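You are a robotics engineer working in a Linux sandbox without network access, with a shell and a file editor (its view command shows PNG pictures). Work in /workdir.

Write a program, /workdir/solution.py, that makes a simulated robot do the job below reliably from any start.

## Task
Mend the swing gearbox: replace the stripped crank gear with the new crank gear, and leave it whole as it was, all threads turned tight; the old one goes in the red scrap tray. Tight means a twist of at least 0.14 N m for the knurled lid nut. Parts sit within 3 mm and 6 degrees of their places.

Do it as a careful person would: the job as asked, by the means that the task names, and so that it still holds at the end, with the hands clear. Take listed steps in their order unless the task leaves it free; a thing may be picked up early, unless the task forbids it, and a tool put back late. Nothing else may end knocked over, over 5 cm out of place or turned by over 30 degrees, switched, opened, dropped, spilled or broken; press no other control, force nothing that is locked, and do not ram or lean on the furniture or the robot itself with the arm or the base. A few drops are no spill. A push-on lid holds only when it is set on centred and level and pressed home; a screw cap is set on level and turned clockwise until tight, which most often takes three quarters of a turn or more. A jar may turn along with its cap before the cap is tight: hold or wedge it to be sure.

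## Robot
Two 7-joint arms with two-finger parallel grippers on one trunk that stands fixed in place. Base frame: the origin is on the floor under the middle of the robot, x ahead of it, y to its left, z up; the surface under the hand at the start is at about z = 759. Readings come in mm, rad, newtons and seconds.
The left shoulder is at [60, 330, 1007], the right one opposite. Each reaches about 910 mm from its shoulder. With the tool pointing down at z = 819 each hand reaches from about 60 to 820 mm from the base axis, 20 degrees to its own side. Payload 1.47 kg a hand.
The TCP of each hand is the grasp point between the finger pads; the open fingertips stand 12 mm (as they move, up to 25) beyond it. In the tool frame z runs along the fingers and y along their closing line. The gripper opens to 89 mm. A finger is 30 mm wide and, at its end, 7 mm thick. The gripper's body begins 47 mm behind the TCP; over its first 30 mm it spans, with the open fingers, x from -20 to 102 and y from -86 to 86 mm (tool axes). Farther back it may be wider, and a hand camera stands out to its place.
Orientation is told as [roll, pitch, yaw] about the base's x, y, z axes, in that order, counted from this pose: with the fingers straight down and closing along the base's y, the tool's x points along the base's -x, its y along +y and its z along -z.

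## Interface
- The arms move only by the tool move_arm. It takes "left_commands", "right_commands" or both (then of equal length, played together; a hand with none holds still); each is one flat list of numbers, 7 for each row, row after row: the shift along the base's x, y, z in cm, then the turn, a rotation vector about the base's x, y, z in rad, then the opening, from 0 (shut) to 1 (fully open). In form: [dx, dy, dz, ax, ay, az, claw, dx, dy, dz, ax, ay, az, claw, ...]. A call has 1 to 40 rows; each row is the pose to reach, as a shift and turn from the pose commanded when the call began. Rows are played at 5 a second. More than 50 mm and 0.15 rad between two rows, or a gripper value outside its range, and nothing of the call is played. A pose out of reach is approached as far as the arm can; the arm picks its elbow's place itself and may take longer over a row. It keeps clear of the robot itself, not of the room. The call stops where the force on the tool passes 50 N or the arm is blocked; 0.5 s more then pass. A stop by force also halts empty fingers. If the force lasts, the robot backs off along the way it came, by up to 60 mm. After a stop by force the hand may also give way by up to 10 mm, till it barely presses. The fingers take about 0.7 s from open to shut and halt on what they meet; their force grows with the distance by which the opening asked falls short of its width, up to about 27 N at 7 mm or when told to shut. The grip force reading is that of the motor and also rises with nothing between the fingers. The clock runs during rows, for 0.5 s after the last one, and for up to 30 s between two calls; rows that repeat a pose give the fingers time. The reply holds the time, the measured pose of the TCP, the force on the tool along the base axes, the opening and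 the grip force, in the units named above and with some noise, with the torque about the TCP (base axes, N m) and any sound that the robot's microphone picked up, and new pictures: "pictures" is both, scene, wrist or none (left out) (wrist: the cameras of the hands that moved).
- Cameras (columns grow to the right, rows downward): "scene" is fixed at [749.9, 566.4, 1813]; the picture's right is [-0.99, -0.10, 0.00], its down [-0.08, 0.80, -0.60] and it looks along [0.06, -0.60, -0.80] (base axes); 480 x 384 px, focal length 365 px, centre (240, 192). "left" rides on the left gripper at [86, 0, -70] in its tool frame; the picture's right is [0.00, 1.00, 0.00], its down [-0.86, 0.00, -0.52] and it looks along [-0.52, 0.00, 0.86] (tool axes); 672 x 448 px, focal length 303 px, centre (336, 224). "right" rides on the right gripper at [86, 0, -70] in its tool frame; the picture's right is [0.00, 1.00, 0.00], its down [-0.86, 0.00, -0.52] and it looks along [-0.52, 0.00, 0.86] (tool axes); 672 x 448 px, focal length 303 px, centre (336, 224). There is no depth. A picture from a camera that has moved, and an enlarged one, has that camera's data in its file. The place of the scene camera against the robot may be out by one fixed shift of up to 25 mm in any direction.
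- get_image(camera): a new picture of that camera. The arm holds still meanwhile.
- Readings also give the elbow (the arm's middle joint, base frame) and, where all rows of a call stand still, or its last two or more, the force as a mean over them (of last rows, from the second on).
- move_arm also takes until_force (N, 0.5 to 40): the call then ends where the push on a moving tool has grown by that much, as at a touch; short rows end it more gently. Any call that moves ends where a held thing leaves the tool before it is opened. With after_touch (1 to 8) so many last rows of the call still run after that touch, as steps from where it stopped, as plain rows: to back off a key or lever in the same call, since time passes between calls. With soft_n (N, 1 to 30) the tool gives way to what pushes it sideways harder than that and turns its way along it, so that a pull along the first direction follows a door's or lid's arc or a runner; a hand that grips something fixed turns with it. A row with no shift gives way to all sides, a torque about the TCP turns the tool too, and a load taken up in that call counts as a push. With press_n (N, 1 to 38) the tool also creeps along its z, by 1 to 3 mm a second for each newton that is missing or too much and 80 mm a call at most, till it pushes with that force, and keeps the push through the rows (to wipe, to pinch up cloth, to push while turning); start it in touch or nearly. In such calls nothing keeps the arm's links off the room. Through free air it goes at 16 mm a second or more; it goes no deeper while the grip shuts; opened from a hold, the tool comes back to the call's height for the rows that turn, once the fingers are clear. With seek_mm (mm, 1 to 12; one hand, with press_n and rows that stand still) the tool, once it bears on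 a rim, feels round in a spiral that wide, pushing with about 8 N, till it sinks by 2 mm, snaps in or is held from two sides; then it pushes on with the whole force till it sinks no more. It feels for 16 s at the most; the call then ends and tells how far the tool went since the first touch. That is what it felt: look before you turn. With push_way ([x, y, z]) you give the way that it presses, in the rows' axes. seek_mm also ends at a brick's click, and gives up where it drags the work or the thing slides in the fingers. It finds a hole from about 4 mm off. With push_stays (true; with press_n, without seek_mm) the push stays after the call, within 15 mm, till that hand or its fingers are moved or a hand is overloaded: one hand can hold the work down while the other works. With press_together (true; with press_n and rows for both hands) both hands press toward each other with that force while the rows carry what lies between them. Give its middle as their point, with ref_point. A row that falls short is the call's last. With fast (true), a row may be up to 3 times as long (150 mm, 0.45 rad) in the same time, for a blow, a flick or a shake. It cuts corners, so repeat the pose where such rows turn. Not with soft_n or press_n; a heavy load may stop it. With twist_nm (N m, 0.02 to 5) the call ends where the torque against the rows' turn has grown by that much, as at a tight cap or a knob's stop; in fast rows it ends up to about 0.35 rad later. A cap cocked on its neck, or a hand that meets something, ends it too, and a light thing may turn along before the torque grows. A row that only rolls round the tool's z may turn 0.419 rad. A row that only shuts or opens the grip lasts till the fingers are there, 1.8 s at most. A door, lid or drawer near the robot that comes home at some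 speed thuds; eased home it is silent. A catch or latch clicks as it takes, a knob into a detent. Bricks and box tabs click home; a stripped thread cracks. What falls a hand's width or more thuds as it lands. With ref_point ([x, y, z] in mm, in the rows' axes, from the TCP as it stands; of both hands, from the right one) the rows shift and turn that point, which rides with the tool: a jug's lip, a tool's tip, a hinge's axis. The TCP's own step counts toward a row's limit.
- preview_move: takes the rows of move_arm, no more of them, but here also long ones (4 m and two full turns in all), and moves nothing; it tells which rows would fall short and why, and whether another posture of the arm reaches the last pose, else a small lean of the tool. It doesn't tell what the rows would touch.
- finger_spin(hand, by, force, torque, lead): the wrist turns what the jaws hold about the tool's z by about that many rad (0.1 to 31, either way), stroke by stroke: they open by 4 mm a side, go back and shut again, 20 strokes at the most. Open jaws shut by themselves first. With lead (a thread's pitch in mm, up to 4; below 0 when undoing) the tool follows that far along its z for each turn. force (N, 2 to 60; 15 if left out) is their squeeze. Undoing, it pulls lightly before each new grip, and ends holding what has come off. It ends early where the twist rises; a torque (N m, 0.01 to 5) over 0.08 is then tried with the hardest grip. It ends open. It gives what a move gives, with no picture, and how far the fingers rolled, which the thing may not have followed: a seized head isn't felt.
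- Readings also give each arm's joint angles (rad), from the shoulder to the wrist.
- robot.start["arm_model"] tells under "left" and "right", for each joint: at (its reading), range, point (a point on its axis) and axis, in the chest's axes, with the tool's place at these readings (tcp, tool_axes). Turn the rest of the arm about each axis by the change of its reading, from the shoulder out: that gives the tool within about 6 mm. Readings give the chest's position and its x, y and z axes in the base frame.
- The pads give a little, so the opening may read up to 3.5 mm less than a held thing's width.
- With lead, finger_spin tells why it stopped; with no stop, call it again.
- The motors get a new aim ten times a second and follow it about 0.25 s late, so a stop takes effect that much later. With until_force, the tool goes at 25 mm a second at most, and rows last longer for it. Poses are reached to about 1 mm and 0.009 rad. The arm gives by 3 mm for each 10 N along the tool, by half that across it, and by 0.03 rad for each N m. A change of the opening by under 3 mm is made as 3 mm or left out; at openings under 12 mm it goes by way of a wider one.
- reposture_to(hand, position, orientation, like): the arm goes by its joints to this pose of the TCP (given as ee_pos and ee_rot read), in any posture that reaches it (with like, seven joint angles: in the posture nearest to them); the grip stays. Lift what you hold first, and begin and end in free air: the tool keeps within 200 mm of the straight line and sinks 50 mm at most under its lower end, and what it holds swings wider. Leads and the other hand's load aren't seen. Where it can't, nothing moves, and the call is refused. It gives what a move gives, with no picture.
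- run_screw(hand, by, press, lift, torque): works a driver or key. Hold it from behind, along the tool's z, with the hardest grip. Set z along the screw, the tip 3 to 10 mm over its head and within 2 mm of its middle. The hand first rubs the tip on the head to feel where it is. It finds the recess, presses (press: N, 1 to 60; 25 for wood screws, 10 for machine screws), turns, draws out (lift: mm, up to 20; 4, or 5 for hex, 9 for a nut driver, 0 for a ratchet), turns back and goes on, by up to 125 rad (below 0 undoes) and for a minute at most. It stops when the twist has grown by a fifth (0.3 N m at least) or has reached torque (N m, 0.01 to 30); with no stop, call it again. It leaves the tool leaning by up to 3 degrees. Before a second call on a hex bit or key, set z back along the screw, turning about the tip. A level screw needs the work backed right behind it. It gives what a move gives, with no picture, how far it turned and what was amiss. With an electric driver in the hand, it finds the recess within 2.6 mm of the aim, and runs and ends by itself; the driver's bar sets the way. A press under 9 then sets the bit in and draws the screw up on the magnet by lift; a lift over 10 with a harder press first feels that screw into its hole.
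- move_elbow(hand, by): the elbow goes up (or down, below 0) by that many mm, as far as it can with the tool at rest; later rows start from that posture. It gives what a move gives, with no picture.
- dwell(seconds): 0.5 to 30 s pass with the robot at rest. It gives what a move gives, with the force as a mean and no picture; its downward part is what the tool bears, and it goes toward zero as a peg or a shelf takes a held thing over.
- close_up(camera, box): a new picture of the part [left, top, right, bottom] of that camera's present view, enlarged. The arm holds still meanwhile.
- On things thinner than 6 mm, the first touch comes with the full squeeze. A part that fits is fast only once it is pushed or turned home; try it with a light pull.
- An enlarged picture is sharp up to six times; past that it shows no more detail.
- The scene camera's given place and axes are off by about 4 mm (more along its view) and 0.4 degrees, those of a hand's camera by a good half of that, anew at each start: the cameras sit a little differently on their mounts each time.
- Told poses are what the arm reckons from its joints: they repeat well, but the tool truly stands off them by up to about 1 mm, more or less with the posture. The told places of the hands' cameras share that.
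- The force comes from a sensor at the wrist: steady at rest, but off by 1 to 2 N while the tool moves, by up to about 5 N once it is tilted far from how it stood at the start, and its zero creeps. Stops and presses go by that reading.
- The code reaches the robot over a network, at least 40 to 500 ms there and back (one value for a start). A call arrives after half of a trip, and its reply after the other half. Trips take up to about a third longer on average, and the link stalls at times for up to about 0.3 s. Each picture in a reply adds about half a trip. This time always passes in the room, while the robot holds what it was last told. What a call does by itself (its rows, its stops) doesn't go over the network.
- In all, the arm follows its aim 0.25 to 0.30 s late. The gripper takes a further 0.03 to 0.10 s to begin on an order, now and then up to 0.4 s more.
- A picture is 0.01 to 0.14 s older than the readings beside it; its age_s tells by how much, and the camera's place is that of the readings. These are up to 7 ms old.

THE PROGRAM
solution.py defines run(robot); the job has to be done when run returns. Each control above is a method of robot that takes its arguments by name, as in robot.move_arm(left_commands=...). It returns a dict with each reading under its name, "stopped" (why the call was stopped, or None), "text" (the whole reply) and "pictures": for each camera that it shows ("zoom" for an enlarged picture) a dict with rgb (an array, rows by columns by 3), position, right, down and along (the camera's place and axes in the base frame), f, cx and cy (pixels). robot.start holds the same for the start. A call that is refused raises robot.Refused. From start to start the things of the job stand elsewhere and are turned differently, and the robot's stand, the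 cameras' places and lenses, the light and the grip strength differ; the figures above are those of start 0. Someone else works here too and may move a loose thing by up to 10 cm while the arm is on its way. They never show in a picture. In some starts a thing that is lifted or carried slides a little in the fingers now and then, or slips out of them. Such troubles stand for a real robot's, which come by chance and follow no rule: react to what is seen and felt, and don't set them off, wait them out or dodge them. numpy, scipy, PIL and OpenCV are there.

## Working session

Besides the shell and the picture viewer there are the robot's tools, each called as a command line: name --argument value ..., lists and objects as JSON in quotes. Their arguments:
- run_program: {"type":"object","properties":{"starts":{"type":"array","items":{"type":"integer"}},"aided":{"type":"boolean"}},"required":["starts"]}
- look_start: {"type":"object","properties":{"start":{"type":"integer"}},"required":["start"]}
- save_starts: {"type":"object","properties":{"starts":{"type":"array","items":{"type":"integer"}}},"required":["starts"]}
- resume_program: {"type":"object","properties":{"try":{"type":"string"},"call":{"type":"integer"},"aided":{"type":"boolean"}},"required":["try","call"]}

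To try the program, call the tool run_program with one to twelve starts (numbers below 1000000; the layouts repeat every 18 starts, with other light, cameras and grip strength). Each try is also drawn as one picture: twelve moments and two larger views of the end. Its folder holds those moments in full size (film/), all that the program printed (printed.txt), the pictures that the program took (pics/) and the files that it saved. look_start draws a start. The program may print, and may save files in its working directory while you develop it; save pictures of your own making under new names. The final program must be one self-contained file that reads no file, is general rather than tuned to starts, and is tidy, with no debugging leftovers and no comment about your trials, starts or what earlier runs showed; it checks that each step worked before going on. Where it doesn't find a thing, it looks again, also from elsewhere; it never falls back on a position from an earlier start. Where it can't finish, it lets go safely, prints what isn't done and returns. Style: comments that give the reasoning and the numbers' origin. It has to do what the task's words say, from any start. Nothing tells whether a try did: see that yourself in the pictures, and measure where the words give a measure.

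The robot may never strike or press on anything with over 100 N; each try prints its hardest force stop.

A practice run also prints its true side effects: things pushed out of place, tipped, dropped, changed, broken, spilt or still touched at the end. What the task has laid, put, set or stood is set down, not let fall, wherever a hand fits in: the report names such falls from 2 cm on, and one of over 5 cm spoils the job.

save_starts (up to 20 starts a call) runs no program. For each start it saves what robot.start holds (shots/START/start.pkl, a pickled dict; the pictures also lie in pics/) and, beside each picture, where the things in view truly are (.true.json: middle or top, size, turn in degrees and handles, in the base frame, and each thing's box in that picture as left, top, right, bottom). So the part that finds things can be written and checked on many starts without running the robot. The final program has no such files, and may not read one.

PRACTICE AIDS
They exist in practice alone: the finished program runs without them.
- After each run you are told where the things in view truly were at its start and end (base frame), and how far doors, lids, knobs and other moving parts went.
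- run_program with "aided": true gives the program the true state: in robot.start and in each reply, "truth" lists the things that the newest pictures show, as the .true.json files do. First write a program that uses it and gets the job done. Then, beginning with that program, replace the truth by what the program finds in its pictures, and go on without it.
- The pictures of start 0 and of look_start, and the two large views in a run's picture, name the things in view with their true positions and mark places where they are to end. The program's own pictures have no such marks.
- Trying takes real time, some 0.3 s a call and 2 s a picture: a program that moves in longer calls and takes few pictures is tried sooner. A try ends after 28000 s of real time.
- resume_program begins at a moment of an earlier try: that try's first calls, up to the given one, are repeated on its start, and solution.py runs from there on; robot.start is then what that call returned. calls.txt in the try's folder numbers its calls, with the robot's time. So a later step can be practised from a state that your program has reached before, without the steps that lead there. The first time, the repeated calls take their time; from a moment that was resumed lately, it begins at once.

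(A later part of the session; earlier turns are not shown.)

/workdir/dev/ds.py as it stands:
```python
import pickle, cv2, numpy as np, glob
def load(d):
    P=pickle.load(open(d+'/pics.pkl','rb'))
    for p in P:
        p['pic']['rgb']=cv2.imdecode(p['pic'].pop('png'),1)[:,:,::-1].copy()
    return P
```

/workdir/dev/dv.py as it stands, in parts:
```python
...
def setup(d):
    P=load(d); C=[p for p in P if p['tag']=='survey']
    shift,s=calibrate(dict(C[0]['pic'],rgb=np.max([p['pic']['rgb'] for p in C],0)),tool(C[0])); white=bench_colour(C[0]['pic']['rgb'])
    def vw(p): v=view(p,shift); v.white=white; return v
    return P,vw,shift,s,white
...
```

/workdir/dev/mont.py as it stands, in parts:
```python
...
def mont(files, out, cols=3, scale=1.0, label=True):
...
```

```bash
cd /workdir; cat runs/026_start8/log.txt | cut -c1-700; cat runs/026_start8/printed.txt
```

```text
clock: 488.8
left_ee_pos: [609.7, -4.6, 863.4]
left_ee_rot: [-0.002, 0.01, 2.07]
left_ft_force: [0.3, 0.7, -0.7]
left_mean force: [0.22, 0.72, -0.68]
left_moment: [-0.11, 0.04, 0.01]
left_width: 32.4
left_finger_force: 0.0
left_joint angles: [0.386, 0.696, 0.225, 1.37, -0.161, 1.084, -0.436]
left_elbow: [265.9, 234.1, 1199.1]
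right_ee_pos: [250.0, -419.9, 1099.7]
right_ee_rot: [0.0, 0.0, -0.001]
right_ft_force: [0.3, -0.3, 0.0]
right_mean force: [0.23, -0.39, 0.06]
right_moment: [0.04, 0.04, 0.0]
right_width: 88.8
right_finger_force: 0.1
right_joint angles: [0.925, -1.271, -0.504, 2.288, -0.539, 2.021, -2.632]
right_elbow: [-80.0, -558.0, 1138.0]
chest position: [-0.1, 0.1, 1007.0]
chest axes: [[1.0, 0.0, 0.0], [0.0, 1.0, 0.0], [0.0, 0.0, 1.0]]
fingers rolled: 4.485
strokes: 4
stopped: the twist at the wrist rose to the torque asked for
closed [-0.06, -0.13, -0.03] 21.3 28.2
0 [-0.12, 0.18, -0.05] [-0.002, 0.011, 2.077] []
1 [0.0, -0.02, -0.09] [0.0, 0.01, 2.093] []
2 [-0.09, -0.09, -0.12] [0.0, 0.01, 2.099] []
3 [-0.19, 0.05, -0.06] [0.0, 0.01, 2.115] []
4 [-0.03, -0.05, -0.09] [0.002, 0.01, 2.122] []
5 [-0.17, 0.14, -0.05] [0.002, 0.011, 2.138] []
6 [-0.22, 0.1, -0.05] [0.001, 0.01, 2.147] []
7 [-0.02, 0.01, -0.09] [-0.002, 0.009, 2.163] []
8 [0.02, -0.12, -0.11] [-0.002, 0.008, 2.171] []
9 [-0.1, 0.06, -0.07] [-0.002, 0.009, 2.187] []
10 [-0.03, -0.08, -0.17] [0.0, 0.011, 2.197] []
11 [0.0, -0.05, -0.08] [0.0, 0.01, 2.213] []
12 [-0.07, -0.07, -0.1] [0.0, 0.01, 2.22] []
13 [-0.18, -0.01, -0.05] [0.0, 0.011, 2.237] []
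0.22 [-0.11, 0.02, 0.01] [609.7, -4.7, 863.2] ['fingers rolled: 0.017', 'strokes: 2', 'stopped: the twist at the wrist rose to the torque asked for']
  undo [0.04, -0.09, -0.09, -0.1, -0.15, -0.13, -0.19, -0.12, -0.05]
0.3 [-0.1, 0.02, 0.02] [609.8, -4.7, 863.2] ['fingers rolled: 0.017', 'strokes: 2', 'stopped: the twist at the wrist rose to the torque asked for']
  undo [0.05, 0.0, -0.07, -0.09, -0.06, -0.1, -0.08, -0.06, -0.11]
0.4 [-0.12, 0.03, 0.01] [610.2, -5.0, 863.3] ['fingers rolled: 7.295', 'strokes: 5', 'stopped: it turns too hard, or the strokes slip, at about 0.39 N m']
  undo [0.02, -0.09, -0.09, -0.08, -0.1, -0.1, -0.08, -0.08, -0.06]
0.6 [-0.18, 0.04, 0.01] [609.8, -5.9, 863.2] ['fingers rolled: 7.994', 'strokes: 4']
  undo [-0.02, -0.09, -0.07, -0.06, -0.09, -0.08, -0.03, -0.07, -0.04]
1.0 [-0.15, 0.06, 0.02] [609.6, -5.7, 863.3] ['fingers rolled: 3.159', 'strokes: 4', 'stopped: it turns too hard, or the strokes slip, at about 0.38 N m']
  undo [0.06, -0.12, -0.09, -0.06, -0.05, -0.06, -0.05, -0.05, -0.04]
[0, 0, -5, 0, 0, 0, 1] {'stopped': None, 'text': 'every row is in reach', 'every row is in reach': '', 'truth': [{'name': 'new crank gear', 'centre': [608.0, -36.0, 812.0], 'size': [38.0, 38.0, 26.0], 'yaw': -137.0, 'tilt': 0, 'foot_top_z': [799.0, 825.0]}, {'name': 'gearbox lid', 'centre': [610.0, -42.0, 823.0], 'size': [96.0, 56.0, 16.0], 'yaw': -90.0, 'tilt': 0, 'foot_top_z': [815.0, 831.0]}, {'name': 'knurled lid nut', 'centre': [610.0, -5.0, 841.0], 'size': [21.0, 21.0, 20.0], 'yaw': -119.0, 'tilt': 0, 'foot_top_z': [831.0, 851.0]}, {'name': 'swing knob', 'centre': [491.0, 148.0, 773.0], 'size': [22.0, 22.0, 28.0], 'yaw': -90.0, 'tilt': 0, 'foot_top_z': [759.0, 787.0]}, {'name': 'swing 
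[20, 0, -5, 0, 0, 0, 1] {'stopped': None, 'text': 'left hand would fall short: row 1 (row 1: the arm is stretched; short by 125.0 mm and 0.0 rad; no clear posture reaches the last pose from here)', 'left hand would fall short': 'row 1 (row 1: the arm is stretched; short by 125.0 mm and 0.0 rad; no clear posture reaches the last pose from here)', 'truth': [{'name': 'new crank gear', 'centre': [608.0, -36.0, 812.0], 'size': [38.0, 38.0, 26.0], 'yaw': -137.0, 'tilt': 0, 'foot_top_z': [799.0, 825.0]}, {'name': 'gearbox lid', 'centre': [610.0, -42.0, 823.0], 'size': [96.0, 56.0, 16.0], 'yaw': -90.0, 'tilt': 0, 'foot_top_z': [815.0, 831.0]}, {'name': 'knurled lid nut', 'centre': [610.0, -5.0, 841.
[15, 0, -10, 0, -0.5, 0, 1] {'stopped': None, 'text': 'every row is in reach', 'every row is in reach': '', 'truth': [{'name': 'new crank gear', 'centre': [608.0, -36.0, 812.0], 'size': [38.0, 38.0, 26.0], 'yaw': -137.0, 'tilt': 0, 'foot_top_z': [799.0, 825.0]}, {'name': 'gearbox lid', 'centre': [610.0, -42.0, 823.0], 'size': [96.0, 56.0, 16.0], 'yaw': -90.0, 'tilt': 0, 'foot_top_z': [815.0, 831.0]}, {'name': 'knurled lid nut', 'centre': [610.0, -5.0, 841.0], 'size': [21.0, 21.0, 20.0], 'yaw': -119.0, 'tilt': 0, 'foot_top_z': [831.0, 851.0]}, {'name': 'swing knob', 'centre': [491.0, 148.0, 773.0], 'size': [22.0, 22.0, 28.0], 'yaw': -90.0, 'tilt': 0, 'foot_top_z': [759.0, 787.0]}, {'name': 's
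[0, 0, 0, 0, 0, 2, 1, 0, 0, 0, 0, 0, 4, 1] {'stopped': None, 'text': 'every row is in reach', 'every row is in reach': '', 'truth': [{'name': 'new crank gear', 'centre': [608.0, -36.0, 812.0], 'size': [38.0, 38.0, 26.0], 'yaw': -137.0, 'tilt': 0, 'foot_top_z': [799.0, 825.0]}, {'name': 'gearbox lid', 'centre': [610.0, -42.0, 823.0], 'size': [96.0, 56.0, 16.0], 'yaw': -90.0, 'tilt': 0, 'foot_top_z': [815.0, 831.0]}, {'name': 'knurled lid nut', 'centre': [610.0, -5.0, 841.0], 'size': [21.0, 21.0, 20.0], 'yaw': -119.0, 'tilt': 0, 'foot_top_z': [831.0, 851.0]}, {'name': 'swing knob', 'centre': [491.0, 148.0, 773.0], 'size': [22.0, 22.0, 28.0], 'yaw': -90.0, 'tilt': 0, 'foot_top_z': [759.0, 787.0
[0, 0, 0, 0, 0, -2, 1, 0, 0, 0, 0, 0, -4, 1] {'stopped': None, 'text': 'left hand would fall short: row 2 (row 2: joint 7 at its end (1 is at the shoulder); short by 0.0 mm and 1.012 rad; another posture of the arm reaches the last pose)', 'left hand would fall short': 'row 2 (row 2: joint 7 at its end (1 is at the shoulder); short by 0.0 mm and 1.012 rad; another posture of the arm reaches the last pose)', 'truth': [{'name': 'new crank gear', 'centre': [608.0, -36.0, 812.0], 'size': [38.0, 38.0, 26.0], 'yaw': -137.0, 'tilt': 0, 'foot_top_z': [799.0, 825.0]}, {'name': 'gearbox lid', 'centre': [610.0, -42.0, 823.0], 'size': [96.0, 56.0, 16.0], 'yaw': -90.0, 'tilt': 0, 'foot_top_z': [815.0, 83
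[-5, 0, -10, 0, -1.1, 0, 1] {'stopped': None, 'text': 'every row is in reach', 'every row is in reach': '', 'truth': [{'name': 'new crank gear', 'centre': [608.0, -36.0, 812.0], 'size': [38.0, 38.0, 26.0], 'yaw': -137.0, 'tilt': 0, 'foot_top_z': [799.0, 825.0]}, {'name': 'gearbox lid', 'centre': [610.0, -42.0, 823.0], 'size': [96.0, 56.0, 16.0], 'yaw': -90.0, 'tilt': 0, 'foot_top_z': [815.0, 831.0]}, {'name': 'knurled lid nut', 'centre': [610.0, -5.0, 841.0], 'size': [21.0, 21.0, 20.0], 'yaw': -119.0, 'tilt': 0, 'foot_top_z': [831.0, 851.0]}, {'name': 'swing knob', 'centre': [491.0, 148.0, 773.0], 'size': [22.0, 22.0, 28.0], 'yaw': -90.0, 'tilt': 0, 'foot_top_z': [759.0, 787.0]}, {'name': 's
[0, 0, -10, 0, 1.1, 0, 1] {'stopped': None, 'text': 'left hand would fall short: row 1 (row 1: the arm is stretched; short by 72.0 mm and 0.785 rad; no clear posture reaches the last pose from here)', 'left hand would fall short': 'row 1 (row 1: the arm is stretched; short by 72.0 mm and 0.785 rad; no clear posture reaches the last pose from here)', 'truth': [{'name': 'new crank gear', 'centre': [608.0, -36.0, 812.0], 'size': [38.0, 38.0, 26.0], 'yaw': -137.0, 'tilt': 0, 'foot_top_z': [799.0, 825.0]}, {'name': 'gearbox lid', 'centre': [610.0, -42.0, 823.0], 'size': [96.0, 56.0, 16.0], 'yaw': -90.0, 'tilt': 0, 'foot_top_z': [815.0, 831.0]}, {'name': 'knurled lid nut', 'centre': [610.0, -5.0, 
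```

```bash
cd /workdir; cat > solution.py <<'EOF'
import numpy as np
def log(*a):
    with open('log.txt','a') as f: print(*a,file=f)
def ex(r): return [x[:200] for x in r['text'].split('\n') if not x.startswith(('left_','right_','chest','clock','left joints','right joints'))]
def nut(robot):
    r=robot.get_image(camera='left'); return [(o['centre'],o['yaw']) for o in r['truth'] if 'nut' in o['name']]
def run(robot):
    log(nut(robot))
    for t in (0.05,0.1,0.14,0.18,0.22,0.26,0.3,0.35):
        r=robot.finger_spin(hand='left',by=12,lead=0.8,force=25,torque=t); log(t,r['left_moment'],r['left_ee_pos'],ex(r),nut(robot))
    r=robot.move_arm(left_commands=[0,0,0,0,0,0,0]*6)
    for i in range(3):
        r=robot.move_arm(left_commands=[0,0,0,0,0,0.1,0]*3); log(i,r['left_moment'],r['left_ee_rot'],ex(r),nut(robot))
    r=robot.finger_spin(hand='left',by=-1,lead=-0.8,force=30); log(t,r['left_moment'],r['left_ee_pos'],ex(r),nut(robot))
EOF
```

```text
(no output)
```

resume_program --try "024_start8" --call 210 --aided true

```text
start 8: the program ran to its end; ended at 633 s after 26 calls; force stops 0; side effects: none; picture: runs/027_start8/film.png
truly, at the start (base frame, mm): new crank gear middle [699.0, 95.0, 772.0], turned -138.0 degrees; gearbox lid middle [610.0, -42.0, 823.0], turned -90.0 degrees; knurled lid nut middle [610.0, -5.0, 841.0], turned -90.0 degrees; swing knob middle [608.0, -63.0, 847.0], turned -90.0 degrees; swing scrap top [586.0, 112.0, 763.0], turned 53.0 degrees; red scrap tray middle [586.0, 112.0, 771.0], turned 53.0 degrees
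truly, at the end (base frame, mm): gearbox lid middle [610.0, -42.0, 823.0], turned -90.0 degrees; knurled lid nut middle [610.0, -5.0, 841.0], turned -63.0 degrees; swing knob middle [491.0, 148.0, 773.0], turned -90.0 degrees; stripped crank gear middle [587.0, 112.0, 776.0], turned -90.0 degrees; swing scrap top [586.0, 112.0, 763.0], turned 53.0 degrees; red scrap tray middle [586.0, 112.0, 771.0], turned 53.0 degrees; bare end shield middle [980.0, -50.0, 771.0], turned -90.0 degrees; bare end shield middle [980.0, 60.0, 771.0], turned -70.0 degrees; new ball bearing middle [970.0, 150.0, 762.0], turned -90.0 degrees; new ball bearing middle [990.0, 185.0, 762.0], turned -90.0 degrees
truly, parts that move: press ram slides from 0 (shut) to 44 (open) mm: -0 at the start, -0 to -0 on the way, -0 at the end
```

```bash
cd /workdir; cat runs/027_start8/log.txt | cut -c1-400
```

```text
[([610.0, -5.0, 841.0], 150.0)]
0.05 [-0.14, 0.0, 0.01] [609.5, -5.0, 863.7] ['fingers rolled: 3.595', 'strokes: 4', 'stopped: the twist at the wrist rose to the torque asked for'] [([610.0, -5.0, 841.0], -87.0)]
0.1 [-0.13, 0.02, 0.0] [609.5, -4.9, 863.6] ['fingers rolled: 0.017', 'strokes: 2', 'stopped: the twist at the wrist rose to the torque asked for'] [([610.0, -5.0, 841.0], -100.0)]
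0.14 [-0.11, 0.01, 0.01] [609.4, -4.7, 863.5] ['fingers rolled: 0.017', 'strokes: 2', 'stopped: the twist at the wrist rose to the torque asked for'] [([610.0, -5.0, 841.0], -105.0)]
0.18 [-0.11, 0.0, 0.01] [609.2, -4.5, 863.4] ['fingers rolled: 0.017', 'strokes: 2', 'stopped: the twist at the wrist rose to the torque asked for'] [([610.0, -5.0, 841.0], -108.0)]
0.22 [-0.11, 0.0, 0.01] [609.4, -4.2, 863.3] ['fingers rolled: 0.017', 'strokes: 2', 'stopped: the twist at the wrist rose to the torque asked for'] [([610.0, -5.0, 841.0], -113.0)]
0.26 [-0.12, 0.05, 0.01] [609.6, -4.4, 863.3] ['fingers rolled: 0.017', 'strokes: 2', 'stopped: the twist at the wrist rose to the torque asked for'] [([610.0, -5.0, 841.0], -119.0)]
0.3 [-0.1, 0.01, 0.01] [609.9, -5.1, 863.5] ['fingers rolled: 2.67', 'strokes: 4', 'stopped: the twist at the wrist rose to the torque asked for'] [([610.0, -5.0, 841.0], -123.0)]
0.35 [-0.15, 0.0, 0.01] [609.9, -4.7, 863.2] ['fingers rolled: 6.597', 'strokes: 5', 'stopped: the twist at the wrist rose to the torque asked for'] [([610.0, -5.0, 841.0], -126.0)]
0 [-0.19, 0.18, 0.0] [0.0, 0.017, 1.935] [] [([610.0, -5.0, 841.0], -126.0)]
1 [-0.04, -0.06, -0.14] [0.002, 0.017, 2.035] [] [([610.0, -5.0, 841.0], -125.0)]
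2 [-0.06, -0.02, -0.21] [0.002, 0.017, 2.133] [] [([610.0, -5.0, 841.0], -122.0)]
0.35 [-0.16, 0.04, 0.02] [610.0, -5.0, 863.2] ['fingers rolled: -0.995', 'strokes: 2'] [([610.0, -5.0, 841.0], -63.0)]
```

```bash
cd /workdir; cat > /tmp/a.py <<'EOF'
import sys; sys.path.insert(0,'dev')
from dv import *
P,vw,shift,s,white=setup('runs/024_start8')
print([p['tag'] for p in P])
ims=[(255*(p['pic']['rgb'][:,:,::-1]/255.)**.7).astype('u1') for p in P if p['tag'] in('survey','calib','look_wheel','check_new','tray','wide')]
mont(ims[:9],'v/a.png',3,.95)
EOF
python3 /tmp/a.py; grep -h "snap\|pop\|click" runs/02[34]_*/log.txt | cut -c1-330 | sed -n 1,14p
```

```text
['survey', 'survey', 'calib', 'calib', 'calib', 'look_knob', 'near_knob', 'grip_knob', 'carry_knob', 'down_knob', 'look_nut', 'near_nut', 'grip_nut', 'carry_nut', 'down_nut', 'look_lid', 'near_lid', 'grip_lid', 'carry_lid', 'down_lid', 'look_wheel', 'near_wheel', 'grip_wheel', 'carry_wheel', 'down_wheel', 'look_old', 'near_old', 'grip_old', 'tray', 'carry_old', 'down_old', 'wide', 'wide', 'look_new', 'near_new', 'grip_new', 'carry_new', 'over_new', 'seated_new', 'check_new', 'look_wheel', 'near_wheel', 'grip_wheel', 'carry_wheel', 'over_wheel', 'seated_wheel', 'check_wheel', 'look_lid', 'near_lid', 'grip_lid', 'carry_lid', 'over_lid', 'seated_lid', 'check_lid', 'look_nut', 'near_nut', 'grip_nut', 'carry_nut', 'over_nut', 'seated_nut', 'check_nut', 'look_knob', 'near_knob', 'grip_knob', 'carry_knob', 'over_knob', 'seated_knob', 'check_knob']
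t 57.0 l [607.5 -62.3 888.8] 4.712 [0.0, 0.0] F [0.2 0.4 0.1] w 22.0  ['heard: pop']
t 517.7 l [607.3 -63.2 868.5] 4.716 [0.022, -0.019] F [ 1.5 -0.6  1. ] w 22.0 {'press_n': 15, 'seek_mm': 3} ['the left tool went since the first touch: [-1.1, 0.5, -1.3]', 'heard: snap', 'stopped in row 3 (left hand): it sank and bears again, or is held from two sides']
t 49.1 r [ 608.7 -162.3  889. ] -1.571 [-0.003, 0.0] F [-0.1  0.1  0.1] w 22.1  ['heard: pop']
t 594.8 r [ 607.3 -163.6  868.3] -1.571 [0.03, 0.007] F [1.  0.  1.1] w 22.1 {'press_n': 15, 'seek_mm': 3} ['the right tool went since the first touch: [-0.6, -0.5, -1.5]', 'heard: snap', 'stopped in row 3 (right hand): it sank and bears again, or is held from two sides']
t 44.4 l [ 508.  -112.9  889.4] 4.712 [0.002, -0.003] F [ 0.2 -0.2 -0.3] w 22.1  ['heard: pop']
t 504.6 l [ 507.3 -111.9  868.1] 4.714 [0.031, -0.021] F [0.7 0.7 0.7] w 22.1 {'press_n': 15, 'seek_mm': 3} ['the left tool went since the first touch: [-0.9, 0.6, -1.4]', 'heard: snap', 'stopped in row 3 (left hand): it sank and bears again, or is held from two sides']
t 42.8 r [ 607.7 -163.1  889.6] -1.571 [-0.005, 0.0] F [ 0.2 -0.2 -0.1] w 21.9  ['heard: pop']
t 500.3 r [ 607.3 -163.3  869. ] -1.571 [0.018, 0.025] F [1.5 0.3 1.8] w 21.9 {'press_n': 15, 'seek_mm': 3} ['the right tool went since the first touch: [-0.7, -0.7, -1.4]', 'heard: snap', 'stopped in row 3 (right hand): it sank and bears again, or is held from two sides']
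t 61.9 l [608.6 -62.4 889.3] 4.712 [-0.003, 0.0] F [-0.1  0.1 -0.3] w 22.1  ['heard: pop']
t 585.5 l [607.4 -63.  868.3] 4.711 [0.022, -0.009] F [ 0.1 -0.6  0.8] w 22.1 {'press_n': 15, 'seek_mm': 3} ['the left tool went since the first touch: [-1.0, 0.3, -1.1]', 'heard: snap', 'stopped in row 3 (left hand): it sank and bears again, or is held from two sides']
t 57.4 l [ 557.8 -113.6  889.8] 4.712 [0.0, 0.003] F [-0.2 -0.1 -0.3] w 21.9  ['heard: pop']
t 41.9 r [581.2 -73.9 888.7] -0.785 [0.0, 0.002] F [-0.3 -0.1 -0.2] w 22.0  ['heard: pop']
t 550.8 r [579.9 -74.1 869. ] -0.786 [0.028, -0.009] F [0.6 0.1 0.3] w 22.0 {'press_n': 15, 'seek_mm': 3} ['the right tool went since the first touch: [-0.9, -0.6, -1.3]', 'heard: snap', 'stopped in row 3 (right hand): it sank and bears again, or is held from two sides']
t 51.2 r [ 558.4 -113.2  889.4] -1.571 [0.002, 0.002] F [ 0.1 -0.1  0.2] w 22.0  ['heard: pop']
```

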